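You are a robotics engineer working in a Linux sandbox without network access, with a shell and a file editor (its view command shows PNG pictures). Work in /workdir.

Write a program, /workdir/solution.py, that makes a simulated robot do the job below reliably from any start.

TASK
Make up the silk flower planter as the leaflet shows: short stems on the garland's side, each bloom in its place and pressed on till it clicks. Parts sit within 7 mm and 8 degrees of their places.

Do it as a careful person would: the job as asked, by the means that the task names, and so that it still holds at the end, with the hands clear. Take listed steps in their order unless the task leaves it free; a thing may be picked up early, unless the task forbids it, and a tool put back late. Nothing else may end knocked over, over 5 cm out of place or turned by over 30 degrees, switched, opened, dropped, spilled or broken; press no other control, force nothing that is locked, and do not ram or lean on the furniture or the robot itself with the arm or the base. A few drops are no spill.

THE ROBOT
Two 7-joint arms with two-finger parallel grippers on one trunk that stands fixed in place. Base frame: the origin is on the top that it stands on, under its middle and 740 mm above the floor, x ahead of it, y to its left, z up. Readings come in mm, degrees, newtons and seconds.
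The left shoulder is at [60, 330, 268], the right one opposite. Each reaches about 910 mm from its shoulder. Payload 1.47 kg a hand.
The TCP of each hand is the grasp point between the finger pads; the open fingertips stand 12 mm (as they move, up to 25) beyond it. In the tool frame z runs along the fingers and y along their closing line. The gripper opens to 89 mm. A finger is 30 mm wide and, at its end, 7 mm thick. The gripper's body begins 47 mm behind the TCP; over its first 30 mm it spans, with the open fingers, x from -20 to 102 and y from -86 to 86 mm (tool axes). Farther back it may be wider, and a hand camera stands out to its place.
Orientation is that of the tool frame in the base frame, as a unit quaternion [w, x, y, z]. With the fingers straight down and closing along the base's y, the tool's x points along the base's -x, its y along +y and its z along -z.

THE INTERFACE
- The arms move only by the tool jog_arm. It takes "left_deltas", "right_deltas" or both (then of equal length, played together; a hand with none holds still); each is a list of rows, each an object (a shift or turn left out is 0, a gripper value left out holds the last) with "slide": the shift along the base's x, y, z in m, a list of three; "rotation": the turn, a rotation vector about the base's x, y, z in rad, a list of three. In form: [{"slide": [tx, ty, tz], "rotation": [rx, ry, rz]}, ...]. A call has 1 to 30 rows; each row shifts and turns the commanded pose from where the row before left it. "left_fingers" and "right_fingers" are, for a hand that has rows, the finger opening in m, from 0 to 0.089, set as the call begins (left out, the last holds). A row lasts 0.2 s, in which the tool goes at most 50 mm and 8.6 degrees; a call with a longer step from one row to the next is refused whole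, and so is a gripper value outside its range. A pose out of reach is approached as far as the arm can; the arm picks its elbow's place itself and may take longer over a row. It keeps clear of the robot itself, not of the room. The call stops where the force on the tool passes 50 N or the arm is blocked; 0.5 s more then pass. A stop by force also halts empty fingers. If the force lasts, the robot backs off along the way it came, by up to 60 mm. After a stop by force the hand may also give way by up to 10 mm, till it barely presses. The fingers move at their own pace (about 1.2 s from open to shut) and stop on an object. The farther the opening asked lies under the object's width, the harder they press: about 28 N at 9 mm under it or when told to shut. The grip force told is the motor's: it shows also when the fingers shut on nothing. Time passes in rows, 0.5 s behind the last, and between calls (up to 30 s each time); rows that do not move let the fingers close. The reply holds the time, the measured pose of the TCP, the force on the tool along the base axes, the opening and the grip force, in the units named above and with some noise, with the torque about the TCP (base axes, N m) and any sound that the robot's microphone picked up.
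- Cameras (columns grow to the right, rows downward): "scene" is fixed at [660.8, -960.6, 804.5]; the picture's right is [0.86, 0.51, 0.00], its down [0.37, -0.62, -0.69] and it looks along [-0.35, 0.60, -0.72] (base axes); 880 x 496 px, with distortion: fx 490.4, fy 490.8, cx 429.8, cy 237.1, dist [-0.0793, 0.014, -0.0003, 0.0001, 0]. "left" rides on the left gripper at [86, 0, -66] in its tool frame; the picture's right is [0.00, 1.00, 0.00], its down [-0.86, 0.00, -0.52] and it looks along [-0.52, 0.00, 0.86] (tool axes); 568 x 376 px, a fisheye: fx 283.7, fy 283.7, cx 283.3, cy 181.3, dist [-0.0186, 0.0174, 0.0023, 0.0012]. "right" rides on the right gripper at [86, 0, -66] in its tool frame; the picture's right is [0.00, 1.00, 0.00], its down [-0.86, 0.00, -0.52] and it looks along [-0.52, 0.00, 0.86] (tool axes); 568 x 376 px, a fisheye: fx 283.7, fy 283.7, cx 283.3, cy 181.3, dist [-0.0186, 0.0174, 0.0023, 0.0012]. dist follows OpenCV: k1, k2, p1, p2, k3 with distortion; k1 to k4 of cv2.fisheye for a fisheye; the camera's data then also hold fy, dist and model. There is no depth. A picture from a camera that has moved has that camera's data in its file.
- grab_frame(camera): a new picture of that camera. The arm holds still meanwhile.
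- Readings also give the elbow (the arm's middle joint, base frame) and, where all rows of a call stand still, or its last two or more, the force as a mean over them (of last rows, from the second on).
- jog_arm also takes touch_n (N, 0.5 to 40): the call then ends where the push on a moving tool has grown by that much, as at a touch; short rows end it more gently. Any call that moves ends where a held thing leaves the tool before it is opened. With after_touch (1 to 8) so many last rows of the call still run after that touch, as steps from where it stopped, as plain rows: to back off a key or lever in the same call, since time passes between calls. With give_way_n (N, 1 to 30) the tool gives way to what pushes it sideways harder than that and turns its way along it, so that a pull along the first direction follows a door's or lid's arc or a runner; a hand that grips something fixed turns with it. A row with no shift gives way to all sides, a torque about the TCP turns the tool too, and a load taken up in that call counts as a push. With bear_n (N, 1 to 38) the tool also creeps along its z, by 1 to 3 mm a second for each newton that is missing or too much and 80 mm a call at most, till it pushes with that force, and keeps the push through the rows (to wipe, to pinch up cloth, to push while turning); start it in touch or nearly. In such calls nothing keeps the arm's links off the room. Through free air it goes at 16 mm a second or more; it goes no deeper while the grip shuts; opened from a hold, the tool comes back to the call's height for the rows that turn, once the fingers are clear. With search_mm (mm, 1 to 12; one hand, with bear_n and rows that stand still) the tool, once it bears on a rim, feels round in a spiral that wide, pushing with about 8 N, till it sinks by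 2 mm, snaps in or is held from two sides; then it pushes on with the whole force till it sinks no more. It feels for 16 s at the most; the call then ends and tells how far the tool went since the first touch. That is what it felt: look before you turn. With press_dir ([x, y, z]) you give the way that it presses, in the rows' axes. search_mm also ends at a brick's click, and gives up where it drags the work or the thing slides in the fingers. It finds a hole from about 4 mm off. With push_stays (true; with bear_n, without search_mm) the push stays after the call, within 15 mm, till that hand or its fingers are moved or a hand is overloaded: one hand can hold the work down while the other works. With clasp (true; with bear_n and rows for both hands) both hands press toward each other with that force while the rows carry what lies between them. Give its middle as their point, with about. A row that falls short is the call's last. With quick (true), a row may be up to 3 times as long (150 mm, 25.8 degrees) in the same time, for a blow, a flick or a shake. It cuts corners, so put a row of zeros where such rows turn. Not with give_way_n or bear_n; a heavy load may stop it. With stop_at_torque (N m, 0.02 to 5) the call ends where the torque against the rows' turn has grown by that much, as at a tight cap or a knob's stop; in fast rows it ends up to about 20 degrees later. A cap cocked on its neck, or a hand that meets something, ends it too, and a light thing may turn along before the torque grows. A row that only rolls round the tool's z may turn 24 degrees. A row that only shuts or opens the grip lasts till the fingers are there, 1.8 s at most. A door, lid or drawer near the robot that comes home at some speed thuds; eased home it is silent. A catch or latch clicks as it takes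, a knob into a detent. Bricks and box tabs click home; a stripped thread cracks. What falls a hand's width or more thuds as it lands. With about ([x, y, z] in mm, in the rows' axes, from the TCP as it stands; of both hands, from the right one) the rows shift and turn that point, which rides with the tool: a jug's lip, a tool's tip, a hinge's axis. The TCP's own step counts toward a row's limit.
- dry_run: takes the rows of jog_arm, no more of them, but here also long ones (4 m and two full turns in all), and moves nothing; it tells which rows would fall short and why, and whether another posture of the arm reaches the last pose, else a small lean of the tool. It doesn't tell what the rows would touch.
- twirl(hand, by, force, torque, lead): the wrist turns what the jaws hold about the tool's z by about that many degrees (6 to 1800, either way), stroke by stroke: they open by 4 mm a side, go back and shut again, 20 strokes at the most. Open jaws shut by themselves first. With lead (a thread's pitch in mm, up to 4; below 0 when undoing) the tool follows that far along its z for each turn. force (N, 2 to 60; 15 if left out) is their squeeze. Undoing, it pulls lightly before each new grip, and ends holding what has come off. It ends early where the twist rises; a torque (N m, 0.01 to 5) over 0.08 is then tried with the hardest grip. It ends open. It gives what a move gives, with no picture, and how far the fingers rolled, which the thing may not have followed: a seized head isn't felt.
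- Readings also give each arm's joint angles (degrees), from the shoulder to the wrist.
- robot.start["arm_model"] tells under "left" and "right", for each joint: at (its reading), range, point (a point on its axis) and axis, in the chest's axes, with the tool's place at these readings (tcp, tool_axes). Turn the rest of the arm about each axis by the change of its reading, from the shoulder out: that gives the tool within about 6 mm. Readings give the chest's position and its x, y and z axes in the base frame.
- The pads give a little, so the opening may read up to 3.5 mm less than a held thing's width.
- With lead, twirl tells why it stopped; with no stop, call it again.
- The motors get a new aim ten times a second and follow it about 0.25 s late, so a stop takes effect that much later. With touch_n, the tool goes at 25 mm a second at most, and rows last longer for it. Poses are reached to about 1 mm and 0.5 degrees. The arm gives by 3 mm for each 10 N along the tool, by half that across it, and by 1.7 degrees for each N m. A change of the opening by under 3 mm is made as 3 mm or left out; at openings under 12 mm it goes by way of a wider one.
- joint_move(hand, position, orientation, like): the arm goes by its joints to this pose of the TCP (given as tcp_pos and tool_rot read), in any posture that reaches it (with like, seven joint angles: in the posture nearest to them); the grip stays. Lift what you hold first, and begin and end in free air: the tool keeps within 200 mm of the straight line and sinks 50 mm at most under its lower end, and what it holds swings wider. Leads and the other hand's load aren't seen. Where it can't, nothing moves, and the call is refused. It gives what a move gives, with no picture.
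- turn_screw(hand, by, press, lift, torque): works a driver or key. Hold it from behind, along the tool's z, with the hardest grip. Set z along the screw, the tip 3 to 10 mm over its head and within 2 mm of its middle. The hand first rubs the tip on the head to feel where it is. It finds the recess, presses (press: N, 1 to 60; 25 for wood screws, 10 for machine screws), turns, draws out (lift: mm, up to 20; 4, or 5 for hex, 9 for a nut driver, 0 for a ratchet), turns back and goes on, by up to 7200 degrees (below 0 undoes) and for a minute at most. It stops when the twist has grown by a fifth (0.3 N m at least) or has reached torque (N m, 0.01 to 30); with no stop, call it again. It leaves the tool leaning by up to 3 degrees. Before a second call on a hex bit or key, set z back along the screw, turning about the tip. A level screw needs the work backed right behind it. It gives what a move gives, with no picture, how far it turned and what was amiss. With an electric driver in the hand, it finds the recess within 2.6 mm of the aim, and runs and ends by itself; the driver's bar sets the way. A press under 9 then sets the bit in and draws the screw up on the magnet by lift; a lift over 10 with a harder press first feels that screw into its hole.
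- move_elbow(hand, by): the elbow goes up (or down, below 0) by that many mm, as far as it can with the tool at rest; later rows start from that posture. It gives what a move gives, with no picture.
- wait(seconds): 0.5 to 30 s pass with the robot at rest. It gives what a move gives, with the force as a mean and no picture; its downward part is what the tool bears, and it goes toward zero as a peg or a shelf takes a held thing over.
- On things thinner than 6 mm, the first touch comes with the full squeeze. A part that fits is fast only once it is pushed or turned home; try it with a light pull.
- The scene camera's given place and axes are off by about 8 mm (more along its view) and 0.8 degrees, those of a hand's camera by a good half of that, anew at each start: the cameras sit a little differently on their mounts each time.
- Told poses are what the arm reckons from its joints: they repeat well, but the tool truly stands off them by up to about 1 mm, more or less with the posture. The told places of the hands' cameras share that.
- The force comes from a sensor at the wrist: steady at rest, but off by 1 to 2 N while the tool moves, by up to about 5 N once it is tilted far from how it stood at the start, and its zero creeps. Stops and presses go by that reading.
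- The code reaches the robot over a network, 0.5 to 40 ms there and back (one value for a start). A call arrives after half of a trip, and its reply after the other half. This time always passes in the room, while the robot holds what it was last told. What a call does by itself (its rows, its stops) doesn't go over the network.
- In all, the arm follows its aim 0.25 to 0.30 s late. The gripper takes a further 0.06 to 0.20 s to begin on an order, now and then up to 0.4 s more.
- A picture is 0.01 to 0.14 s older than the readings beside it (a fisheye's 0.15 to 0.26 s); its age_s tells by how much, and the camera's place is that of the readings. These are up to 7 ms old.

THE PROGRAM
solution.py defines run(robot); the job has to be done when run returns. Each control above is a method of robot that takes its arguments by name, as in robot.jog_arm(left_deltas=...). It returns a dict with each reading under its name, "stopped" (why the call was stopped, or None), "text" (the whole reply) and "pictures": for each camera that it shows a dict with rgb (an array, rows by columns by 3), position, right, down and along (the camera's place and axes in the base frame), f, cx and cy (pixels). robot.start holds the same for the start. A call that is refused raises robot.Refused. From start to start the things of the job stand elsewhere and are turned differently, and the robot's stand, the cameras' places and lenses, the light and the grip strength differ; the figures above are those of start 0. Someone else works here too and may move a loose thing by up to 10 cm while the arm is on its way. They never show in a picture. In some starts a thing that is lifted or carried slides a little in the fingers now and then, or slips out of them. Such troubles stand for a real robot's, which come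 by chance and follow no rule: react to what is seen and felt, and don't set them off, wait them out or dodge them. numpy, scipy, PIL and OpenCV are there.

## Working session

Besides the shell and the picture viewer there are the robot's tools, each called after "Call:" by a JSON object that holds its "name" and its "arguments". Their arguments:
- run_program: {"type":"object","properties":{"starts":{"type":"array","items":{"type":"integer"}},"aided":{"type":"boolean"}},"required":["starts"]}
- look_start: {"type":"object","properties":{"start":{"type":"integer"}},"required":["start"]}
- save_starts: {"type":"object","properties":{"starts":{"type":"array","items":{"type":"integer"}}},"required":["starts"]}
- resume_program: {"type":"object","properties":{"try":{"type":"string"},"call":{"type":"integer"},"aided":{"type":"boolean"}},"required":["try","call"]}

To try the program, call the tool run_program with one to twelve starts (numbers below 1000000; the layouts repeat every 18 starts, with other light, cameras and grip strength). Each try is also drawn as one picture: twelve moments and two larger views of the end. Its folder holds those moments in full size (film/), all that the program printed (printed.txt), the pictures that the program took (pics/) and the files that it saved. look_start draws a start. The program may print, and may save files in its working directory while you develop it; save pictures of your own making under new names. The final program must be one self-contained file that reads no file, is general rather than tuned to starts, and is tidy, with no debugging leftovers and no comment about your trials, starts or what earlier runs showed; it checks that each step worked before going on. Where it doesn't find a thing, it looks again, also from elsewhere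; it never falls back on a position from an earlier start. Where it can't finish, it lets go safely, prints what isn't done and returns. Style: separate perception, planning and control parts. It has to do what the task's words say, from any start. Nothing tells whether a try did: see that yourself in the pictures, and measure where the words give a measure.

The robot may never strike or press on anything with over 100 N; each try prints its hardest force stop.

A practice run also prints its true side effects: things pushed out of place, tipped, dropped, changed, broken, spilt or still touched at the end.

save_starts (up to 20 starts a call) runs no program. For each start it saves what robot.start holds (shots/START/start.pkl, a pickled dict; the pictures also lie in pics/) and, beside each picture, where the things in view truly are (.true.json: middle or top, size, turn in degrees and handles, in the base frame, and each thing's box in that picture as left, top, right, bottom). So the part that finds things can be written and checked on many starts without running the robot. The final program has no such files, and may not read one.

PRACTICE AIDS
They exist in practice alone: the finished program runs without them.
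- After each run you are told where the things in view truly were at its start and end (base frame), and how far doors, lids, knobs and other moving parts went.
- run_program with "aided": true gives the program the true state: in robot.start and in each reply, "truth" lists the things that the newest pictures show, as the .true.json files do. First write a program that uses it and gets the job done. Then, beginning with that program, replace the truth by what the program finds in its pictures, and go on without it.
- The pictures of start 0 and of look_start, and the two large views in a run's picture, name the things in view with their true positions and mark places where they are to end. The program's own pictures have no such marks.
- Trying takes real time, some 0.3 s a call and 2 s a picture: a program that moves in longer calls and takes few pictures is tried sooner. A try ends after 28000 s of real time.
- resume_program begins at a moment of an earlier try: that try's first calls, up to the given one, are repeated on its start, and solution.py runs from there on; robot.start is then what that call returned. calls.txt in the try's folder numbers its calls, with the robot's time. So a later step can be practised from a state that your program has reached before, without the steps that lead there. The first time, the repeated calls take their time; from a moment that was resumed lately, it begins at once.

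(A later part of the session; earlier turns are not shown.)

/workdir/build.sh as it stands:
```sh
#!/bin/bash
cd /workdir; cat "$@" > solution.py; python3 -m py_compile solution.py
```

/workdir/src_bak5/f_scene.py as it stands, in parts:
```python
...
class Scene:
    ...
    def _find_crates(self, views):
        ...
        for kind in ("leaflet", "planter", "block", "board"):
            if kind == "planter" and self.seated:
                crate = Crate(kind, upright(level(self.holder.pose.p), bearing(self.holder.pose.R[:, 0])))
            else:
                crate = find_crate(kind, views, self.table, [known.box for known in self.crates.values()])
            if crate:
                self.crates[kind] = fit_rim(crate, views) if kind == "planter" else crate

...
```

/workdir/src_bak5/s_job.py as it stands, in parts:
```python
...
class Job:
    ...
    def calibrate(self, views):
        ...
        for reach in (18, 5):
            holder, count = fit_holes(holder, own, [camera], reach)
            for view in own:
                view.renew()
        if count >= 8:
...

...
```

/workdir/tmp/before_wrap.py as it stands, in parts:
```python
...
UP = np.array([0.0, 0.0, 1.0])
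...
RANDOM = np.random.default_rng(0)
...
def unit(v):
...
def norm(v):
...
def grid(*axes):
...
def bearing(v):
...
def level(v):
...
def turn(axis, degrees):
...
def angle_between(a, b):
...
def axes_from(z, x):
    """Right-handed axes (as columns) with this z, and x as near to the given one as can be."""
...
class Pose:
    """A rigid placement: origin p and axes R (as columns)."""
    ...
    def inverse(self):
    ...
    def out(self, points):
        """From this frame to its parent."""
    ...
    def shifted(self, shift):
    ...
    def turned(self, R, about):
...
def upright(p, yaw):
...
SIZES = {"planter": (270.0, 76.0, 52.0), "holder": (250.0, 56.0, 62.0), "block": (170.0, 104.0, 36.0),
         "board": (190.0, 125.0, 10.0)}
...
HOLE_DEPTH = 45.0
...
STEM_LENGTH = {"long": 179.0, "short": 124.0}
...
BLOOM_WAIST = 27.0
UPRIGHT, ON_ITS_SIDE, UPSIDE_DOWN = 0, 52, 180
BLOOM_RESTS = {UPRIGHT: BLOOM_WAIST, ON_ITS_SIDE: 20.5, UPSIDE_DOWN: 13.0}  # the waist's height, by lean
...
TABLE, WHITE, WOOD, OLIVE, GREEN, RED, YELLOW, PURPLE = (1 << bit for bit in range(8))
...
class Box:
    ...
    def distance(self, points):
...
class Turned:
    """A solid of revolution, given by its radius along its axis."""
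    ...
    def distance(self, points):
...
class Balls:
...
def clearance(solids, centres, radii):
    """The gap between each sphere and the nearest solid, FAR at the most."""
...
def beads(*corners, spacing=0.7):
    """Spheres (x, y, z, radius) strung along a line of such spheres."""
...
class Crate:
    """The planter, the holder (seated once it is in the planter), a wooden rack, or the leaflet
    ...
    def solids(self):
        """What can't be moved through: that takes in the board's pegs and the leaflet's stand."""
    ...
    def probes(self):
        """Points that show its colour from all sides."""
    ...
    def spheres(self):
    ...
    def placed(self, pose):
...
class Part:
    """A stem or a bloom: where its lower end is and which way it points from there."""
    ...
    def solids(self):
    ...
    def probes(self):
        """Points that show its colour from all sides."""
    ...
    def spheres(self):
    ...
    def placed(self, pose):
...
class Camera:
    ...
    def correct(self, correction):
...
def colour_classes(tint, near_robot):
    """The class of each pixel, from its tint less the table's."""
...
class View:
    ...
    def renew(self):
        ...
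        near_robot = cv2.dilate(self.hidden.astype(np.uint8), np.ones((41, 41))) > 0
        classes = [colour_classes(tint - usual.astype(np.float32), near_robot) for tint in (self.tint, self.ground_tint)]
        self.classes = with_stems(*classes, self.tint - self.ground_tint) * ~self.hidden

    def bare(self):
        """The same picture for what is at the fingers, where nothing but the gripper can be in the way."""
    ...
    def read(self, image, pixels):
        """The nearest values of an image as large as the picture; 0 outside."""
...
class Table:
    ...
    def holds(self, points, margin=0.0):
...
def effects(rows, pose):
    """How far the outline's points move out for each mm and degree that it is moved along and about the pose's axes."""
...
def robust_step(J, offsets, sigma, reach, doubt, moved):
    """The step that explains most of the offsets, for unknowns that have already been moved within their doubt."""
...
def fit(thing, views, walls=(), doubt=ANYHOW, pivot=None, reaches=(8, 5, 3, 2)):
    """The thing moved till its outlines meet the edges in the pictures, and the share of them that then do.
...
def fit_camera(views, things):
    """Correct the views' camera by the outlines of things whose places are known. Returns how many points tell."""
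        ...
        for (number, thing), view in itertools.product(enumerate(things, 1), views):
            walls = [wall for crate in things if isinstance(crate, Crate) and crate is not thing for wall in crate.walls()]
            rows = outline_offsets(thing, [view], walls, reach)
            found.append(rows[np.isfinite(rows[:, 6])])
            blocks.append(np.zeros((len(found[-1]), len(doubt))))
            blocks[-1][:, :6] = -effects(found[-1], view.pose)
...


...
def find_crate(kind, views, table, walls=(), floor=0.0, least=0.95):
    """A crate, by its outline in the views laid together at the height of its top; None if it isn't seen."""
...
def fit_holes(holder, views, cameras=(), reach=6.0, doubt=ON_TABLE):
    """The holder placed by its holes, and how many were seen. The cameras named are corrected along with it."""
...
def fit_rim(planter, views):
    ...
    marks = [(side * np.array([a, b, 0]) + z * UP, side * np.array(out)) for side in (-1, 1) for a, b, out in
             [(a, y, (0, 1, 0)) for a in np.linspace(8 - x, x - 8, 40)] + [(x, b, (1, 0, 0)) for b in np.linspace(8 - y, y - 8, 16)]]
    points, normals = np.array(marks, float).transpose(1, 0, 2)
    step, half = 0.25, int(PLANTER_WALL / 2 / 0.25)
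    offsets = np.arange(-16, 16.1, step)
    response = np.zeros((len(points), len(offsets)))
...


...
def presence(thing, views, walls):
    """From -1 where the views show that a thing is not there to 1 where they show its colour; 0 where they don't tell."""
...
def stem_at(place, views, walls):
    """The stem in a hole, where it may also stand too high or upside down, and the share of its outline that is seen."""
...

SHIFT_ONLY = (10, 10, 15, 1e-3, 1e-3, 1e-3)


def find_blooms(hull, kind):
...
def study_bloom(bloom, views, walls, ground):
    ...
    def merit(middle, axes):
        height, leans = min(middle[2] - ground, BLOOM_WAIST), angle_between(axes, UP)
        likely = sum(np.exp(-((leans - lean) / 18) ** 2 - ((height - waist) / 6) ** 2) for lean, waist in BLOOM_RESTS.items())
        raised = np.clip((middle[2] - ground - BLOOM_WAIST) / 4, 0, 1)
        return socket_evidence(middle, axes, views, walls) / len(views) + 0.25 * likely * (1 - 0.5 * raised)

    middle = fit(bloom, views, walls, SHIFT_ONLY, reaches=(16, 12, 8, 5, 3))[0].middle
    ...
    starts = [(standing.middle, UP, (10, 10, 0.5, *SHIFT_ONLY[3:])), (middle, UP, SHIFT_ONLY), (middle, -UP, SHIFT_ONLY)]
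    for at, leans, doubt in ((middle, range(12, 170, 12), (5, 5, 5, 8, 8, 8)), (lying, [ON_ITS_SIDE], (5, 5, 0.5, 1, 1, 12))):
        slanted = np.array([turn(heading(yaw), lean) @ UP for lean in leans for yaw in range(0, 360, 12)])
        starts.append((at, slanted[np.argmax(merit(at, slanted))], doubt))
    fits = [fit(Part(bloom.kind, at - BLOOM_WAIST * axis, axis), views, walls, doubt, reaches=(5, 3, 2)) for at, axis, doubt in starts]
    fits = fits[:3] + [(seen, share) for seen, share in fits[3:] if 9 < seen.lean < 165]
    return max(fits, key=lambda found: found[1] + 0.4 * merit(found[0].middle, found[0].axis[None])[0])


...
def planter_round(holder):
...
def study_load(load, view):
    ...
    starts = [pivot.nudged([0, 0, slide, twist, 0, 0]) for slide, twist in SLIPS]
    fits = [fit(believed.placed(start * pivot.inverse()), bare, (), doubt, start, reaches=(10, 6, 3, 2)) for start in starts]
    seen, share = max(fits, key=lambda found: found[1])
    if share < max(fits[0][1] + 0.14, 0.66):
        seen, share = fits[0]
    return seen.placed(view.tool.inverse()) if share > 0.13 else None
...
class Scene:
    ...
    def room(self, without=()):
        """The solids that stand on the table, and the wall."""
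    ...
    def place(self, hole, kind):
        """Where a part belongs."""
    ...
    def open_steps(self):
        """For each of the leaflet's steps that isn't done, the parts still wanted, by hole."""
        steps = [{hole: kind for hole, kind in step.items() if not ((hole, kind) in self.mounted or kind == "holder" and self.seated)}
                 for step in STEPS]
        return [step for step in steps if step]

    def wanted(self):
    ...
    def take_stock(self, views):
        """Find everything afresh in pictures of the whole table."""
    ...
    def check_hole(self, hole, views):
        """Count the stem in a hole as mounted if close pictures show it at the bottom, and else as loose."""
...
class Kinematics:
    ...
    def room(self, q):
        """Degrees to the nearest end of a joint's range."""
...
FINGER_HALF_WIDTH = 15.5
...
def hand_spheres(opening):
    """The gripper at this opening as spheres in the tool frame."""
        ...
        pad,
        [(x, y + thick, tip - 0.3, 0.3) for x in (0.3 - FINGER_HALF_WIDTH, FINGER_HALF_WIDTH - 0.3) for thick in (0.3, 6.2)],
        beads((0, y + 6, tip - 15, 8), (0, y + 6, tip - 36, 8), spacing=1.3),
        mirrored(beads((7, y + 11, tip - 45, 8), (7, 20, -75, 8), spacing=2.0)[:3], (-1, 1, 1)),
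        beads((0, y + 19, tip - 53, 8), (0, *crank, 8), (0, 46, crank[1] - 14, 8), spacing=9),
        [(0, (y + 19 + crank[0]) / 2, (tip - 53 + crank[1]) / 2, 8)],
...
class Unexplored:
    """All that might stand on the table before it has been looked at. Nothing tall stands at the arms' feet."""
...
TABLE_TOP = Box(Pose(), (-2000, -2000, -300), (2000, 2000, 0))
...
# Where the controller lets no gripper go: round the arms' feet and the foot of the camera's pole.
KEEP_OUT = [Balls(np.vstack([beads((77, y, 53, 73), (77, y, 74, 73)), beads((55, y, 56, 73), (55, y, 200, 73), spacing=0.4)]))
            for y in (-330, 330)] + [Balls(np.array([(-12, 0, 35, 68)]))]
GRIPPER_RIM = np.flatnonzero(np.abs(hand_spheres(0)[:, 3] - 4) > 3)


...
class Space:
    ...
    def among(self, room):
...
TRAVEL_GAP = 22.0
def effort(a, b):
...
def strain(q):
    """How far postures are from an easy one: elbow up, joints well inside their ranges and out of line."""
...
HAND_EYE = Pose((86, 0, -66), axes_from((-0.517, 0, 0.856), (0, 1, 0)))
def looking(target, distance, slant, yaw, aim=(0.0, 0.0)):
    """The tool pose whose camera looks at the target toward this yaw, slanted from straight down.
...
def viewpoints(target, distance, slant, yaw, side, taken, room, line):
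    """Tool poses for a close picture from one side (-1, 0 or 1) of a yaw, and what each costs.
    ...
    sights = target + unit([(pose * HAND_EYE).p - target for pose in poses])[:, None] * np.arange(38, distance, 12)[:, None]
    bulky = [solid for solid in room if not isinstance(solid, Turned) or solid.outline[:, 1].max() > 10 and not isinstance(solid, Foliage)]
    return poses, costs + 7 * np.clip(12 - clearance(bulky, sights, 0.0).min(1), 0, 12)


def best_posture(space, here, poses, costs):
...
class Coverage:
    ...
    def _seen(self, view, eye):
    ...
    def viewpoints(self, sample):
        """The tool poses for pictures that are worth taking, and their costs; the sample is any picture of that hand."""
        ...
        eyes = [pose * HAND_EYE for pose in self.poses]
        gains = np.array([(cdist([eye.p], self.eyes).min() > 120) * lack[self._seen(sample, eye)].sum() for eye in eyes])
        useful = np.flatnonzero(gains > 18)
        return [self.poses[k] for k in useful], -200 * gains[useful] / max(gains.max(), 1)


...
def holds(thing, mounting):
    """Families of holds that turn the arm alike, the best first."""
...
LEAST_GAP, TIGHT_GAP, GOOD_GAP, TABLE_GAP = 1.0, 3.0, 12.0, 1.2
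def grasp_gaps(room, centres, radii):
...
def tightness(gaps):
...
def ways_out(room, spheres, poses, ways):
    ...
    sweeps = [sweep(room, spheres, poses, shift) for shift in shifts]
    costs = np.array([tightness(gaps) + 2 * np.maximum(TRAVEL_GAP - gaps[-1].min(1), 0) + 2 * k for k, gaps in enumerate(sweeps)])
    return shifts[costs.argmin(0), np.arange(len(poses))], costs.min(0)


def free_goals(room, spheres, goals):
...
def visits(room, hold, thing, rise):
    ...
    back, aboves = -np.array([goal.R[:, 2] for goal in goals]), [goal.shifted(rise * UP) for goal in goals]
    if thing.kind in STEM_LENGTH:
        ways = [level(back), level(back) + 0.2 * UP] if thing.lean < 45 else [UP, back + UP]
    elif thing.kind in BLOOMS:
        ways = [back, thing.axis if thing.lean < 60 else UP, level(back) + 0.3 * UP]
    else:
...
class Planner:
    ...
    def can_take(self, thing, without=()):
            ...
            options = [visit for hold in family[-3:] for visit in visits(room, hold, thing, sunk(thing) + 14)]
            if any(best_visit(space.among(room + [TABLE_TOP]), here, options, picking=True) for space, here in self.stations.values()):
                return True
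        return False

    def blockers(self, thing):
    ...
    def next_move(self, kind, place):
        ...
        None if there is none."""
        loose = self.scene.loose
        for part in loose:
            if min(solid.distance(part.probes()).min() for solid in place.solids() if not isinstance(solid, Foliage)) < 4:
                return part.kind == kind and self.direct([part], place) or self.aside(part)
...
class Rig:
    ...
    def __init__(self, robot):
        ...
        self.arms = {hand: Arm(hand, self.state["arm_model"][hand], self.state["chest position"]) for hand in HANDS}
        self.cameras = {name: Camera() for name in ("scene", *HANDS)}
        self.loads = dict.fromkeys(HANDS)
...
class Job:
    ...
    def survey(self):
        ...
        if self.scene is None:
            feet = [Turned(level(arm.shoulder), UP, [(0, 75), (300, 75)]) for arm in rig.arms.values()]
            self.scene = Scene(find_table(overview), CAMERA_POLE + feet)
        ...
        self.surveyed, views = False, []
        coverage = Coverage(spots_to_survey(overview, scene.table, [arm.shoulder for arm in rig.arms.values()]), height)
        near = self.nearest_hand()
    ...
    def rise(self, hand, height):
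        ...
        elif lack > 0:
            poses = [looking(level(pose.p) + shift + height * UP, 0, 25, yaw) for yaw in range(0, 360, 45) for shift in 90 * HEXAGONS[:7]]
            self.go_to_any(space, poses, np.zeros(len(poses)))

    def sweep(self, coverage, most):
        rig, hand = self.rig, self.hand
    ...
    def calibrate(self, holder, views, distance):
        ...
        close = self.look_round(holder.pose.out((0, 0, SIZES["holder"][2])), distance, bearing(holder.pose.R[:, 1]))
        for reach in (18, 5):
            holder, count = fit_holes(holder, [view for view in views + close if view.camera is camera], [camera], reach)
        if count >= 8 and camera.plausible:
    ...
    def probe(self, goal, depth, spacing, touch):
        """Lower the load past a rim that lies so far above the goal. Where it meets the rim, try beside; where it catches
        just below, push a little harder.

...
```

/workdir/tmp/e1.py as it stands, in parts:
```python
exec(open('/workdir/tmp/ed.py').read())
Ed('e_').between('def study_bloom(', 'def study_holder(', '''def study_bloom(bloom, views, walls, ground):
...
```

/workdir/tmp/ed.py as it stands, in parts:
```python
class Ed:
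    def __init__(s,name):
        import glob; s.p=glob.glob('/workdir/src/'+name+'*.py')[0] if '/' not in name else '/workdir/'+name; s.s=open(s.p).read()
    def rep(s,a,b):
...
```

```bash
cd /workdir && cp -r src src_bak7 && cat > tmp/e2.py <<'XEOF'
import glob
def lines(name, edits):
    p=glob.glob('/workdir/src/'+name+'*.py')[0]; L=open(p).read().split('\n')
    for n,new in sorted(edits.items(),reverse=True):
        a,b=(n,n) if isinstance(n,int) else n
        L[a-1:b]=new.strip('\n').split('\n')
    open(p,'w').write('\n'.join(L))
lines('c_',{90:'''
        classes = [colour_classes(tint - usual.astype(np.float32), near_robot)
                   for tint in (self.tint, self.ground_tint)]
'''})
lines('d_',{127:'''
        J = np.column_stack([effects(found, now), np.ones(len(found))])
        offsets, sigma = found[:, 6] - moved[6], found[:, 7]
''',130:'''
        left = offsets - J @ step + moved[6] - np.clip(moved[6], -0.5, 0.5)
        share = (np.abs(left) < 2.5 * sigma).sum() / (len(rows) + 10)
''',141:'''
            walls = [wall for crate in things if isinstance(crate, Crate) and crate is not thing
                     for wall in crate.walls()]
''',148:'''
        step = robust_step(np.vstack(blocks), found[:, 6], found[:, 7], reach, doubt, moved)
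        camera.correct(camera.correction + step[:6])
''',164:'''
    matches = [(best[i, j], (i, j), yaws[np.argmax([score[i, j] for score in scores])]) for i, j in peaks]
    return sorted(matches, reverse=True)[:3]
''',210:'''
            is_round = norm(offsets[blob] - centre).max() < 6.5
            if is_round and (classes[rim] == OLIVE).mean() > 0.75 and norm(centre) < reach:
''',252:'''
             [(a, y, (0, 1, 0)) for a in np.linspace(8 - x, x - 8, 40)]
             + [(x, b, (1, 0, 0)) for b in np.linspace(8 - y, y - 8, 16)]]
''',275:'''
        face = grid(np.arange(-90, 90), [side * (SIZES["planter"][1] / 2 + 0.3)], np.arange(12, 46))
        points = planter.pose.out(face.reshape(-1, 3))
''',289:'''
    """From -1 where the views show a thing not to be there to 1 where they show its colour; 0 if they don't tell."""
'''})
lines('e_',{29:'''
        eighths = self.FINE * grid(*[(-1, 0, 1)] * 3).reshape(-1, 3) @ self.table.frame.R.T
        points = (cells[:, None] + eighths).reshape(-1, 3)
'''.replace('eighths','within'),88:'''
    """The stem in a hole, where it may also stand too high or upside down, and the share of its outline in view."""
''',151:'''
        likely = sum(np.exp(-((leans - lean) / 18) ** 2 - ((height - waist) / 6) ** 2)
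                     for lean, waist in BLOOM_RESTS.items())
''',157:'''
    standing, _ = fit(Part(bloom.kind, standing - BLOOM_WAIST * UP, UP), views, walls, SLIDE_ONLY, reaches=(12, 8))
''',158:'''
    starts = [(standing.middle, UP, SLIDE_ONLY), (middle, UP, SHIFT_ONLY), (middle, -UP, SHIFT_ONLY)]
''',159:'''
    for at, leans, doubt in ((middle, range(12, 170, 12), (5, 5, 5, 8, 8, 8)),
                             (lying, [ON_ITS_SIDE], (5, 5, 0.5, 1, 1, 12))):
''',162:'''
    fits = [fit(Part(bloom.kind, at - BLOOM_WAIST * axis, axis), views, walls, doubt, reaches=(5, 3, 2))
            for at, axis, doubt in starts]
''',188:'''
    centred = Pose(kept.mean(0), axes_from(UP - line * line[2], line))
    rough = Crate("holder", centred * Pose(-SIZES["holder"][2] / 2 * UP))
''',204:'''
        pose = upright(level(holder.pose.p) + height * UP, bearing(holder.pose.R[:, 0]))
        standing = Crate("holder", pose, seated=height > 0)
''',237:'''
    fits = [fit(believed.placed(start * pivot.inverse()), bare, (), doubt, start, reaches=(10, 6, 3, 2))
            for start in starts]
'''})
lines('f_',{28:'''
        things = [thing for thing in self.things() if thing not in without]
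        return [self.table.wall()] + [solid for thing in things for solid in thing.solids()]
''',52:'''
        steps = [{hole: kind for hole, kind in step.items()
                  if not ((hole, kind) in self.mounted or kind == "holder" and self.seated)}
''',87:'''
            if (presence(part, views, self.walls()) < -0.2
                    or hole in self.unchecked and stem_at(part, views, self.walls())[1] < 0.25):
''',109:'''
            if kind == "planter" and self.seated:
                crate = planter_round(self.holder)
            else:
                crate = find_crate(kind, views, self.table, walls)
''',163:'''
        pivot = Pose(stem.at(HOLE_DEPTH))
        stem, share = fit(stem, views, self.walls() + blooms, (2, 2, 1.5, 1, 1, 1e-3), pivot, reaches=(6, 3, 2))
'''})
lines('l_',{39:'''
        [(x, y + thick, tip - 0.3, 0.3)
         for x in (0.3 - FINGER_HALF_WIDTH, FINGER_HALF_WIDTH - 0.3) for thick in (0.3, 6.2)],
'''})
lines('m_',{21:'''
KEEP_OUT = [Balls(np.vstack([beads((77, y, 53, 73), (77, y, 74, 73)),
                             beads((55, y, 56, 73), (55, y, 200, 73), spacing=0.4)]))
'''})
lines('o_',{19:'''
    swings = (0, -15, 15, -35, 35, -60, 60, -100, 100, 180)
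    for swing, steeper, farther in itertools.product(swings, (0, 14, -12, 30), (0, 45, 100)):
''',21:'''
        eye = (pose * HAND_EYE).p
        apart = min((angle_between(*([eye, view.pose.p] - target) @ across) for view in taken), default=90)
''',25:'''
    ways = unit([(pose * HAND_EYE).p - target for pose in poses])
    sights = target + ways[:, None] * np.arange(38, distance, 12)[:, None]
''',26:'''
    bulky = [solid for solid in room
             if not isinstance(solid, Turned) or solid.outline[:, 1].max() > 10 and not isinstance(solid, Foliage)]
''',84:'''
        """The tool poses for pictures worth taking, and their costs; the sample is any picture of that hand."""
''',87:'''
        gains = np.array([(cdist([eye.p], self.eyes).min() > 120) * lack[self._seen(sample, eye)].sum()
                          for eye in eyes])
'''})
lines('p_',{42:'''
    if stem.kind == "short":
        spans = {52: 0, 108: 70}
    else:
        spans = {76: 0, 64: 8, 90: 12, 103: 25, **({} if mounting else {48: 40, 163: 70})}
''',82:'''
    ways = holder_holds if thing.kind == "holder" else stem_holds if thing.is_stem else bloom_holds
''',83:'''
    families = [sorted(family, key=lambda hold: hold.cost) for family in ways(thing, mounting)]
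    return sorted(families, key=lambda family: family[0].cost)
''',149:'''
    costs = np.array([tightness(gaps) + 2 * np.maximum(TRAVEL_GAP - gaps[-1].min(1), 0) + 2 * k
                      for k, gaps in enumerate(sweeps)])
''',156:'''
    gaps = grasp_gaps(room, centres[above], spheres[:, 3]).min(1)
    return [goals[k] for k in above[gaps > LEAST_GAP]]
''',176:'''
    if thing.kind in STEM_LENGTH:
        load[:, 3] -= np.maximum(TIGHT_GAP - clearance(room, at_rest[:, :3], at_rest[:, 3]), 0)
''',192:'''
    costs = (np.array([options[k].cost for k in index]) + 0.5 * strain(q) + 0.08 * effort(q, here)
             + np.maximum(15 - slack, 0))
''',215:'''
        tipping = turn(np.cross(UP, place.axis), 76 - place.lean)
        return place.placed(Pose().turned(tipping, place.middle).shifted(5.5 * UP))
''',283:'''
    """The corner that leaves the gripper most room; the goal is the tool's pose at which the holder is let go."""
''',329:'''
            stem = Part(kind, spot - level(axis) * STEM_LENGTH[kind] / 2 + 3 * UP, axis)
            ways.append((0.2 * max(abs(yaw) - 60, 0), stem))
''',332:'''
            bloom = Part(kind, spot + BLOOM_RESTS[lean] * UP - BLOOM_WAIST * axis, axis)
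            ways.append((RANDOM.uniform(0, 20) + 0.1 * abs(yaw), bloom))
''',339:'''
    handy = (np.abs(norm(spots - level(shoulder)) - 440) < 230) & (spots[:, 0] > 100)
    spots = spots[scene.table.holds(spots, 110) & handy]
''',350:'''
            if (clearance(room, spheres[:, :3], spheres[:, 3]).min() > 28
                    and all(norm(place.middle - seen.middle) > 40 for seen in chosen)):
''',387:'''
        """A way to set a thing down where it is free, and from where it can be brought to the place, if given."""
''',401:'''
            if any(best_visit(space.among(room + [TABLE_TOP]), here, options, picking=True)
                   for space, here in self.stations.values()):
''',419:'''
            if min(solid.distance(part.probes()).min() for solid in needed) < 4:
'''})
lines('r_',{26:'''
        axes = Rotation.from_quat(np.roll(self.state[hand + "_tool_rot"], -1)).as_matrix()
        return Pose(self.state[hand + "_tcp_pos"], axes)
''',116:'''
        """Go in a straight line, slowly over the last mm, till something pushes back. Returns the way that is left."""
''',139:'''
            trouble = Trouble if self.state["stopped"] else NoWay
            raise trouble(f"the {hand} hand came to a stop {distance:.0f} mm from its aim")
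'''})
lines('s_',{92:'''
        undone = ", ".join(kind for step in steps for kind in step.values())
        print(f"Not done: {undone}." if undone else "The planter is made up.")
''',114:'''
        return [self.scene.table.wall(), TABLE_TOP, Unexplored(self.scene.table, self.rig.shoulders)]
''',121:'''
        planter = self.scene.crates.get("planter")
        work = planter.middle if planter else table.frame.out([*(table.low + table.high) / 2, 0])
''',146:'''
        """Go to the handiest pose that the arm can get to, in a posture like the one given. False if to none."""
''',163:'''
            poses, costs = viewpoints(target, distance, slant, yaw, side, views, self.scene.room(), line)
            if self.go_to_any(self.space(), poses, costs, near):
''',178:'''
        """Look the table over from above, with more pictures and with the other hand while something is missing."""
''',199:'''
            trusted = [rig.cameras[known] for known in self.calibrated]
            scene.take_stock([view for view in views if view.camera in trusted])
''',217:'''
            poses = [looking(level(pose.p) + shift + height * UP, 0, 25, yaw)
                     for yaw in range(0, 360, 45) for shift in 90 * HEXAGONS[:7]]
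''',240:'''
            holder, count = fit_holes(holder, own, [camera], reach)
''',251:'''
        things = [thing for thing in self.scene.things() if thing.kind != "leaflet"]
        if own and fit_camera(own, things) > 150 and camera.plausible:
''',259:'''
        in_reach = norm(level(holder.middle - self.rig.arms[hand].shoulder)) < 820
        if hand not in self.refined and holder.lean < 3 and in_reach:
''',313:'''
        line = thing.axis if is_stem else np.zeros(3)
        views = self.inspect(thing.middle, 200, slant, yaw_of(visit.goal), visit.posture, line)
''',315:'''
            sides = [(bearing(thing.pose.R[:, 0]) + side, 0) for side in (90, -90)]
            views += self.look_at(thing.middle, 230, 45, sides)
''',425:'''
        space = rig.space(hand, self.room(), hand_spheres(rig.opening(hand)))
        entry = best_entry(space, rig.joints(hand), goal, holder)
''',452:'''
        views = self.inspect(place.at(place.length - 45), 190, 60, yaw_of(self.rig.pose(self.hand)))
        self.scene.check_hole(hole, views)
'''})
exec(open('/workdir/tmp/ed.py').read())
Ed('e_').rep('SHIFT_ONLY = (10, 10, 15, 1e-3, 1e-3, 1e-3)\n','SHIFT_ONLY = (10, 10, 15, 1e-3, 1e-3, 1e-3)\nSLIDE_ONLY = (10, 10, 0.3, 1e-3, 1e-3, 1e-3)\n')
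Ed('p_').rep('''        loose = self.scene.loose
        for part in loose:''','''        loose = self.scene.loose
        needed = [solid for solid in place.solids() if not isinstance(solid, Foliage)]
        for part in loose:''')
s=Ed('s_')
s.rep('''        for reach in (18, 5):
            holder, count = fit_holes(holder, own''','''        own = [view for view in views + close if view.camera is camera]
        for reach in (18, 5):
            holder, count = fit_holes(holder, own''')
s.rep('''so far above the goal. Where it meets the rim, try beside; where it catches
        just below, push a little harder.''','''so far above the goal. Where it meets the rim, try beside; where it
        catches just below, push a little harder.''')
s.rep('[arm.shoulder for arm in rig.arms.values()]), height)','rig.shoulders), height)')
s.rep('[Turned(level(arm.shoulder), UP, [(0, 75), (300, 75)]) for arm in rig.arms.values()]','[Turned(level(shoulder), UP, [(0, 75), (300, 75)]) for shoulder in rig.shoulders]')
Ed('r_').rep('''        self.cameras = {name''','''        self.shoulders = [arm.shoulder for arm in self.arms.values()]
        self.cameras = {name''')
XEOF
python3 tmp/e2.py && ./build.sh src/*.py && awk 'length>120 {print FILENAME": "FNR": "$0}' src/*.py; diff -r src_bak7 src | grep -v '^---' | cut -c1-150 | head -330
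```

```text
diff -r src_bak7/c_view.py src/c_view.py
90c90,91
<         classes = [colour_classes(tint - usual.astype(np.float32), near_robot) for tint in (self.tint, self.ground_tint)]
>         classes = [colour_classes(tint - usual.astype(np.float32), near_robot)
>                    for tint in (self.tint, self.ground_tint)]
diff -r src_bak7/d_fit.py src/d_fit.py
127c127,128
<         J, offsets, sigma = np.column_stack([effects(found, now), np.ones(len(found))]), found[:, 6] - moved[6], found[:, 7]
>         J = np.column_stack([effects(found, now), np.ones(len(found))])
>         offsets, sigma = found[:, 6] - moved[6], found[:, 7]
130c131,132
<         share = (np.abs(offsets - J @ step + moved[6] - np.clip(moved[6], -0.5, 0.5)) < 2.5 * sigma).sum() / (len(rows) + 10)
>         left = offsets - J @ step + moved[6] - np.clip(moved[6], -0.5, 0.5)
>         share = (np.abs(left) < 2.5 * sigma).sum() / (len(rows) + 10)
141c143,144
<             walls = [wall for crate in things if isinstance(crate, Crate) and crate is not thing for wall in crate.walls()]
>             walls = [wall for crate in things if isinstance(crate, Crate) and crate is not thing
>                      for wall in crate.walls()]
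148c151,152
<         camera.correct(camera.correction + robust_step(np.vstack(blocks), found[:, 6], found[:, 7], reach, doubt, moved)[:6])
>         step = robust_step(np.vstack(blocks), found[:, 6], found[:, 7], reach, doubt, moved)
>         camera.correct(camera.correction + step[:6])
164c168,169
<     return sorted(((best[i, j], (i, j), yaws[np.argmax([score[i, j] for score in scores])]) for i, j in peaks), reverse=True)[:3]
>     matches = [(best[i, j], (i, j), yaws[np.argmax([score[i, j] for score in scores])]) for i, j in peaks]
>     return sorted(matches, reverse=True)[:3]
210c215,216
<             if (classes[rim] == OLIVE).mean() > 0.75 and norm(offsets[blob] - centre).max() < 6.5 and norm(centre) < reach:
>             is_round = norm(offsets[blob] - centre).max() < 6.5
>             if is_round and (classes[rim] == OLIVE).mean() > 0.75 and norm(centre) < reach:
252c258,259
<              [(a, y, (0, 1, 0)) for a in np.linspace(8 - x, x - 8, 40)] + [(x, b, (1, 0, 0)) for b in np.linspace(8 - y, y - 8, 16)]]
>              [(a, y, (0, 1, 0)) for a in np.linspace(8 - x, x - 8, 40)]
>              + [(x, b, (1, 0, 0)) for b in np.linspace(8 - y, y - 8, 16)]]
275c282,283
<         points = planter.pose.out(grid(np.arange(-90, 90), [side * (SIZES["planter"][1] / 2 + 0.3)], np.arange(12, 46)).reshape(-1, 3))
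>         face = grid(np.arange(-90, 90), [side * (SIZES["planter"][1] / 2 + 0.3)], np.arange(12, 46))
>         points = planter.pose.out(face.reshape(-1, 3))
289c297
<     """From -1 where the views show that a thing is not there to 1 where they show its colour; 0 where they don't tell."""
>     """From -1 where the views show a thing not to be there to 1 where they show its colour; 0 if they don't tell."""
diff -r src_bak7/e_find.py src/e_find.py
29c29,30
<         points = (cells[:, None] + self.FINE * grid(*[(-1, 0, 1)] * 3).reshape(-1, 3) @ self.table.frame.R.T).reshape(-1, 3)
>         within = self.FINE * grid(*[(-1, 0, 1)] * 3).reshape(-1, 3) @ self.table.frame.R.T
>         points = (cells[:, None] + within).reshape(-1, 3)
88c89
<     """The stem in a hole, where it may also stand too high or upside down, and the share of its outline that is seen."""
>     """The stem in a hole, where it may also stand too high or upside down, and the share of its outline in view."""
111a113
> SLIDE_ONLY = (10, 10, 0.3, 1e-3, 1e-3, 1e-3)
151c153,154
<         likely = sum(np.exp(-((leans - lean) / 18) ** 2 - ((height - waist) / 6) ** 2) for lean, waist in BLOOM_RESTS.items())
>         likely = sum(np.exp(-((leans - lean) / 18) ** 2 - ((height - waist) / 6) ** 2)
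>                      for lean, waist in BLOOM_RESTS.items())
157,159c160,163
<     standing, _ = fit(Part(bloom.kind, standing - BLOOM_WAIST * UP, UP), views, walls, (10, 10, 0.2, *SHIFT_ONLY[3:]), reaches=(12, 8))
<     starts = [(standing.middle, UP, (10, 10, 0.5, *SHIFT_ONLY[3:])), (middle, UP, SHIFT_ONLY), (middle, -UP, SHIFT_ONLY)]
<     for at, leans, doubt in ((middle, range(12, 170, 12), (5, 5, 5, 8, 8, 8)), (lying, [ON_ITS_SIDE], (5, 5, 0.5, 1, 1, 12))):
>     standing, _ = fit(Part(bloom.kind, standing - BLOOM_WAIST * UP, UP), views, walls, SLIDE_ONLY, reaches=(12, 8))
>     starts = [(standing.middle, UP, SLIDE_ONLY), (middle, UP, SHIFT_ONLY), (middle, -UP, SHIFT_ONLY)]
>     for at, leans, doubt in ((middle, range(12, 170, 12), (5, 5, 5, 8, 8, 8)),
>                              (lying, [ON_ITS_SIDE], (5, 5, 0.5, 1, 1, 12))):
162c166,167
<     fits = [fit(Part(bloom.kind, at - BLOOM_WAIST * axis, axis), views, walls, doubt, reaches=(5, 3, 2)) for at, axis, doubt in starts]
>     fits = [fit(Part(bloom.kind, at - BLOOM_WAIST * axis, axis), views, walls, doubt, reaches=(5, 3, 2))
>             for at, axis, doubt in starts]
188c193,194
<     rough = Crate("holder", Pose(kept.mean(0), axes_from(UP - line * line[2], line)) * Pose(-SIZES["holder"][2] / 2 * UP))
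>     centred = Pose(kept.mean(0), axes_from(UP - line * line[2], line))
>     rough = Crate("holder", centred * Pose(-SIZES["holder"][2] / 2 * UP))
204c210,211
<         standing = Crate("holder", upright(level(holder.pose.p) + height * UP, bearing(holder.pose.R[:, 0])), height > 0)
>         pose = upright(level(holder.pose.p) + height * UP, bearing(holder.pose.R[:, 0]))
>         standing = Crate("holder", pose, seated=height > 0)
237c244,245
<     fits = [fit(believed.placed(start * pivot.inverse()), bare, (), doubt, start, reaches=(10, 6, 3, 2)) for start in starts]
>     fits = [fit(believed.placed(start * pivot.inverse()), bare, (), doubt, start, reaches=(10, 6, 3, 2))
>             for start in starts]
diff -r src_bak7/f_scene.py src/f_scene.py
28c28,29
<         return [self.table.wall()] + [solid for thing in self.things() if thing not in without for solid in thing.solids()]
>         things = [thing for thing in self.things() if thing not in without]
>         return [self.table.wall()] + [solid for thing in things for solid in thing.solids()]
52c53,54
<         steps = [{hole: kind for hole, kind in step.items() if not ((hole, kind) in self.mounted or kind == "holder" and self.seated)}
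>         steps = [{hole: kind for hole, kind in step.items()
>                   if not ((hole, kind) in self.mounted or kind == "holder" and self.seated)}
87c89,90
<             if presence(part, views, self.walls()) < -0.2 or hole in self.unchecked and stem_at(part, views, self.walls())[1] < 0.25:
>             if (presence(part, views, self.walls()) < -0.2
>                     or hole in self.unchecked and stem_at(part, views, self.walls())[1] < 0.25):
109c112,115
<             crate = planter_round(self.holder) if kind == "planter" and self.seated else find_crate(kind, views, self.table, walls)
>             if kind == "planter" and self.seated:
>                 crate = planter_round(self.holder)
>             else:
>                 crate = find_crate(kind, views, self.table, walls)
163c169,170
<         stem, share = fit(stem, views, self.walls() + blooms, (2, 2, 1.5, 1, 1, 1e-3), Pose(stem.at(HOLE_DEPTH)), reaches=(6, 3, 2))
>         pivot = Pose(stem.at(HOLE_DEPTH))
>         stem, share = fit(stem, views, self.walls() + blooms, (2, 2, 1.5, 1, 1, 1e-3), pivot, reaches=(6, 3, 2))
diff -r src_bak7/l_body.py src/l_body.py
39c39,40
<         [(x, y + thick, tip - 0.3, 0.3) for x in (0.3 - FINGER_HALF_WIDTH, FINGER_HALF_WIDTH - 0.3) for thick in (0.3, 6.2)],
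>         [(x, y + thick, tip - 0.3, 0.3)
>          for x in (0.3 - FINGER_HALF_WIDTH, FINGER_HALF_WIDTH - 0.3) for thick in (0.3, 6.2)],
diff -r src_bak7/m_world.py src/m_world.py
21c21,22
< KEEP_OUT = [Balls(np.vstack([beads((77, y, 53, 73), (77, y, 74, 73)), beads((55, y, 56, 73), (55, y, 200, 73), spacing=0.4)]))
> KEEP_OUT = [Balls(np.vstack([beads((77, y, 53, 73), (77, y, 74, 73)),
>                              beads((55, y, 56, 73), (55, y, 200, 73), spacing=0.4)]))
diff -r src_bak7/o_look.py src/o_look.py
19c19,20
<     for swing, steeper, farther in itertools.product((0, -15, 15, -35, 35, -60, 60, -100, 100, 180), (0, 14, -12, 30), (0, 45, 100)):
>     swings = (0, -15, 15, -35, 35, -60, 60, -100, 100, 180)
>     for swing, steeper, farther in itertools.product(swings, (0, 14, -12, 30), (0, 45, 100)):
21c22,23
<         apart = min((angle_between(*([(pose * HAND_EYE).p, view.pose.p] - target) @ across) for view in taken), default=90)
>         eye = (pose * HAND_EYE).p
>         apart = min((angle_between(*([eye, view.pose.p] - target) @ across) for view in taken), default=90)
25,26c27,30
<     sights = target + unit([(pose * HAND_EYE).p - target for pose in poses])[:, None] * np.arange(38, distance, 12)[:, None]
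<     bulky = [solid for solid in room if not isinstance(solid, Turned) or solid.outline[:, 1].max() > 10 and not isinstance(solid, Foliage)]
>     ways = unit([(pose * HAND_EYE).p - target for pose in poses])
>     sights = target + ways[:, None] * np.arange(38, distance, 12)[:, None]
>     bulky = [solid for solid in room
>              if not isinstance(solid, Turned) or solid.outline[:, 1].max() > 10 and not isinstance(solid, Foliage)]
84c88
<         """The tool poses for pictures that are worth taking, and their costs; the sample is any picture of that hand."""
>         """The tool poses for pictures worth taking, and their costs; the sample is any picture of that hand."""
87c91,92
<         gains = np.array([(cdist([eye.p], self.eyes).min() > 120) * lack[self._seen(sample, eye)].sum() for eye in eyes])
>         gains = np.array([(cdist([eye.p], self.eyes).min() > 120) * lack[self._seen(sample, eye)].sum()
>                           for eye in eyes])
diff -r src_bak7/p_grasp.py src/p_grasp.py
42c42,45
<     spans = {52: 0, 108: 70} if stem.kind == "short" else {76: 0, 64: 8, 90: 12, 103: 25, **({} if mounting else {48: 40, 163: 70})}
>     if stem.kind == "short":
>         spans = {52: 0, 108: 70}
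>     else:
>         spans = {76: 0, 64: 8, 90: 12, 103: 25, **({} if mounting else {48: 40, 163: 70})}
82,83c85,87
<     families = (holder_holds if thing.kind == "holder" else stem_holds if thing.is_stem else bloom_holds)(thing, mounting)
<     return sorted((sorted(family, key=lambda hold: hold.cost) for family in families), key=lambda family: family[0].cost)
>     ways = holder_holds if thing.kind == "holder" else stem_holds if thing.is_stem else bloom_holds
>     families = [sorted(family, key=lambda hold: hold.cost) for family in ways(thing, mounting)]
>     return sorted(families, key=lambda family: family[0].cost)
149c153,154
<     costs = np.array([tightness(gaps) + 2 * np.maximum(TRAVEL_GAP - gaps[-1].min(1), 0) + 2 * k for k, gaps in enumerate(sweeps)])
>     costs = np.array([tightness(gaps) + 2 * np.maximum(TRAVEL_GAP - gaps[-1].min(1), 0) + 2 * k
>                       for k, gaps in enumerate(sweeps)])
156c161,162
<     return [goals[k] for k, gap in zip(above, grasp_gaps(room, centres[above], spheres[:, 3]).min(1)) if gap > LEAST_GAP]
>     gaps = grasp_gaps(room, centres[above], spheres[:, 3]).min(1)
>     return [goals[k] for k in above[gaps > LEAST_GAP]]
176c182,183
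<     load[:, 3] -= np.maximum(TIGHT_GAP - clearance(room, at_rest[:, :3], at_rest[:, 3]), 0) * (thing.kind in STEM_LENGTH)
>     if thing.kind in STEM_LENGTH:
>         load[:, 3] -= np.maximum(TIGHT_GAP - clearance(room, at_rest[:, :3], at_rest[:, 3]), 0)
192c199,200
<     costs = np.array([options[k].cost for k in index]) + 0.5 * strain(q) + 0.08 * effort(q, here) + np.maximum(15 - slack, 0)
>     costs = (np.array([options[k].cost for k in index]) + 0.5 * strain(q) + 0.08 * effort(q, here)
>              + np.maximum(15 - slack, 0))
215c223,224
<         return place.placed(Pose().turned(turn(np.cross(UP, place.axis), 76 - place.lean), place.middle).shifted(5.5 * UP))
>         tipping = turn(np.cross(UP, place.axis), 76 - place.lean)
>         return place.placed(Pose().turned(tipping, place.middle).shifted(5.5 * UP))
283c292
<     """The corner that leaves the gripper most room; the goal is the tool's pose when the holder is where it is let go."""
>     """The corner that leaves the gripper most room; the goal is the tool's pose at which the holder is let go."""
329c338,339
<             ways.append((0.2 * max(abs(yaw) - 60, 0), Part(kind, spot - level(axis) * STEM_LENGTH[kind] / 2 + 3 * UP, axis)))
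>             stem = Part(kind, spot - level(axis) * STEM_LENGTH[kind] / 2 + 3 * UP, axis)
>             ways.append((0.2 * max(abs(yaw) - 60, 0), stem))
332c342,343
<             ways.append((RANDOM.uniform(0, 20) + 0.1 * abs(yaw), Part(kind, spot + BLOOM_RESTS[lean] * UP - BLOOM_WAIST * axis, axis)))
>             bloom = Part(kind, spot + BLOOM_RESTS[lean] * UP - BLOOM_WAIST * axis, axis)
>             ways.append((RANDOM.uniform(0, 20) + 0.1 * abs(yaw), bloom))
339c350,351
<     spots = spots[scene.table.holds(spots, 110) & (np.abs(norm(spots - level(shoulder)) - 440) < 230) & (spots[:, 0] > 100)]
>     handy = (np.abs(norm(spots - level(shoulder)) - 440) < 230) & (spots[:, 0] > 100)
>     spots = spots[scene.table.holds(spots, 110) & handy]
350c362,363
<             if clearance(room, spheres[:, :3], spheres[:, 3]).min() > 28 and all(norm(place.middle - seen.middle) > 40 for seen in chosen):
>             if (clearance(room, spheres[:, :3], spheres[:, 3]).min() > 28
>                     and all(norm(place.middle - seen.middle) > 40 for seen in chosen)):
387c400
<         """A way to set a thing down where it is free, and from where it can be brought to the place, if one is given."""
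>         """A way to set a thing down where it is free, and from where it can be brought to the place, if given."""
401c414,415
<             if any(best_visit(space.among(room + [TABLE_TOP]), here, options, picking=True) for space, here in self.stations.values()):
>             if any(best_visit(space.among(room + [TABLE_TOP]), here, options, picking=True)
>                    for space, here in self.stations.values()):
417a432
>         needed = [solid for solid in place.solids() if not isinstance(solid, Foliage)]
419c434
<             if min(solid.distance(part.probes()).min() for solid in place.solids() if not isinstance(solid, Foliage)) < 4:
>             if min(solid.distance(part.probes()).min() for solid in needed) < 4:
diff -r src_bak7/r_rig.py src/r_rig.py
18a19
>         self.shoulders = [arm.shoulder for arm in self.arms.values()]
26c27,28
<         return Pose(self.state[hand + "_tcp_pos"], Rotation.from_quat(np.roll(self.state[hand + "_tool_rot"], -1)).as_matrix())
>         axes = Rotation.from_quat(np.roll(self.state[hand + "_tool_rot"], -1)).as_matrix()
>         return Pose(self.state[hand + "_tcp_pos"], axes)
116c118
<         """Go in a straight line, slowly over the last mm, till something pushes back. Returns how far the goal still is."""
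>         """Go in a straight line, slowly over the last mm, till something pushes back. Returns the way that is left."""
139c141,142
<             raise (Trouble if self.state["stopped"] else NoWay)(f"the {hand} hand came to a stop {distance:.0f} mm from its aim")
>             trouble = Trouble if self.state["stopped"] else NoWay
>             raise trouble(f"the {hand} hand came to a stop {distance:.0f} mm from its aim")
diff -r src_bak7/s_job.py src/s_job.py
92c92,93
<         print("Not done: " + ", ".join(kind for step in steps for kind in step.values()) if steps else "The planter is made up.")
>         undone = ", ".join(kind for step in steps for kind in step.values())
>         print(f"Not done: {undone}." if undone else "The planter is made up.")
114c115
<         return [self.scene.table.wall(), TABLE_TOP, Unexplored(self.scene.table, [arm.shoulder for arm in self.rig.arms.values()])]
>         return [self.scene.table.wall(), TABLE_TOP, Unexplored(self.scene.table, self.rig.shoulders)]
121c122,123
<         work = self.scene.crates["planter"].middle if "planter" in self.scene.crates else table.frame.out([*(table.low + table.high) / 2, 0])
>         planter = self.scene.crates.get("planter")
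>         work = planter.middle if planter else table.frame.out([*(table.low + table.high) / 2, 0])
146c148
<         """Go to the handiest of the poses that the arm can get to, in a posture like the one given. False if to none."""
>         """Go to the handiest pose that the arm can get to, in a posture like the one given. False if to none."""
163c165,166
<             if self.go_to_any(self.space(), *viewpoints(target, distance, slant, yaw, side, views, self.scene.room(), line), near):
>             poses, costs = viewpoints(target, distance, slant, yaw, side, views, self.scene.room(), line)
>             if self.go_to_any(self.space(), poses, costs, near):
178c181
<         """Look the table over from above, with more pictures and with the other hand as long as something is missing."""
>         """Look the table over from above, with more pictures and with the other hand while something is missing."""
182c185
<             feet = [Turned(level(arm.shoulder), UP, [(0, 75), (300, 75)]) for arm in rig.arms.values()]
>             feet = [Turned(level(shoulder), UP, [(0, 75), (300, 75)]) for shoulder in rig.shoulders]
190c193
<         coverage = Coverage(spots_to_survey(overview, scene.table, [arm.shoulder for arm in rig.arms.values()]), height)
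>         coverage = Coverage(spots_to_survey(overview, scene.table, rig.shoulders), height)
199c202,203
<             scene.take_stock([view for view in views if any(view.camera is rig.cameras[known] for known in self.calibrated)])
>             trusted = [rig.cameras[known] for known in self.calibrated]
>             scene.take_stock([view for view in views if view.camera in trusted])
217c221,222
<             poses = [looking(level(pose.p) + shift + height * UP, 0, 25, yaw) for yaw in range(0, 360, 45) for shift in 90 * HEXAGONS[:7]]
>             poses = [looking(level(pose.p) + shift + height * UP, 0, 25, yaw)
>                      for yaw in range(0, 360, 45) for shift in 90 * HEXAGONS[:7]]
238a244
>         own = [view for view in views + close if view.camera is camera]
240c246
<             holder, count = fit_holes(holder, [view for view in views + close if view.camera is camera], [camera], reach)
>             holder, count = fit_holes(holder, own, [camera], reach)
251c257,258
<         if own and fit_camera(own, [thing for thing in self.scene.things() if thing.kind != "leaflet"]) > 150 and camera.plausible:
>         things = [thing for thing in self.scene.things() if thing.kind != "leaflet"]
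>         if own and fit_camera(own, things) > 150 and camera.plausible:
259c266,267
<         if hand not in self.refined and holder.lean < 3 and norm(level(holder.middle - self.rig.arms[hand].shoulder)) < 820:
>         in_reach = norm(level(holder.middle - self.rig.arms[hand].shoulder)) < 820
>         if hand not in self.refined and holder.lean < 3 and in_reach:
313c321,322
<         views = self.inspect(thing.middle, 200, slant, yaw_of(visit.goal), visit.posture, thing.axis if is_stem else np.zeros(3))
>         line = thing.axis if is_stem else np.zeros(3)
>         views = self.inspect(thing.middle, 200, slant, yaw_of(visit.goal), visit.posture, line)
315c324,325
<             views += self.look_at(thing.middle, 230, 45, [(bearing(thing.pose.R[:, 0]) + side, 0) for side in (90, -90)])
>             sides = [(bearing(thing.pose.R[:, 0]) + side, 0) for side in (90, -90)]
>             views += self.look_at(thing.middle, 230, 45, sides)
386,387c396,397
<         """Lower the load past a rim that lies so far above the goal. Where it meets the rim, try beside; where it catches
<         just below, push a little harder.
>         """Lower the load past a rim that lies so far above the goal. Where it meets the rim, try beside; where it
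>         catches just below, push a little harder.
425c435,436
<         entry = best_entry(rig.space(hand, self.room(), hand_spheres(rig.opening(hand))), rig.joints(hand), goal, holder)
>         space = rig.space(hand, self.room(), hand_spheres(rig.opening(hand)))
>         entry = best_entry(space, rig.joints(hand), goal, holder)
452c463,464
<         self.scene.check_hole(hole, self.inspect(place.at(place.length - 45), 190, 60, yaw_of(self.rig.pose(self.hand))))
>         views = self.inspect(place.at(place.length - 45), 190, 60, yaw_of(self.rig.pose(self.hand)))
>         self.scene.check_hole(hole, views)
```

```bash
cd /workdir && python3 tmp/t5.py 2>&1 | cut -c1-200 && ./build.sh src/*.py tmp/spy.py && cp -r src src_bak8 && du -sh runs && df -h . | tail -1
```

```text
030_start43 [was 80 now 53 [ 68. 229.  21.] [-0.8 -0.   0.6]] r:0/27 [was 55 now 53 [ 68. 228.  21.] [-0.8 -0.   0.6]] w:52/20 w:58/19
025_start36 
025_start37 r:0/26 w:0/27 r:0/26 y:0/27 p:0/26 y:0/27
025_start38 r:0/27 w:0/27 r:0/27 y:0/26 p:0/27 y:0/25 y:0/27 y:62/21 y:62/22
025_start39 r:0/27 w:52/21 r:0/26 y:0/27 p:0/27 y:0/27
025_start40 
025_start41 r:49/20 r:51/20 w:0/26 r:0/26 y:0/27 p:0/26 y:0/27
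025_start42 r:0/28 r:0/27 w:0/27 r:52/21 r:52/21 y:0/27 p:0/27 y:0/27
025_start43 r:0/27 w:0/26 [was 50 now 53 [ 68. 228.  21.] [-0.8 -0.   0.6]] [was 57 now 56 [ 68. 228.  21.] [-0.8 -0.   0.6]] [was 60 now 53 [ 68. 228.  21.] [-0.8 -0.   0.6]] [was 55 now 53 [ 68. 228
025_start44 r:0/27 w:56/21 w:55/20 r:0/27 y:0/27 p:0/27 y:0/27
025_start45 r:0/27 w:0/27 r:0/27 y:0/27 p:0/26 y:0/26
025_start46 r:0/27 w:0/27 r:0/27 r:180/13 r:52/21 r:52/21 y:0/27 p:0/28 y:0/26 y:0/27
025_start47 r:0/27 w:0/27 r:0/27 y:0/27 p:0/27 y:0/27
3.2G	runs
/dev/vda        252G  4.8G   77G   6% /
```

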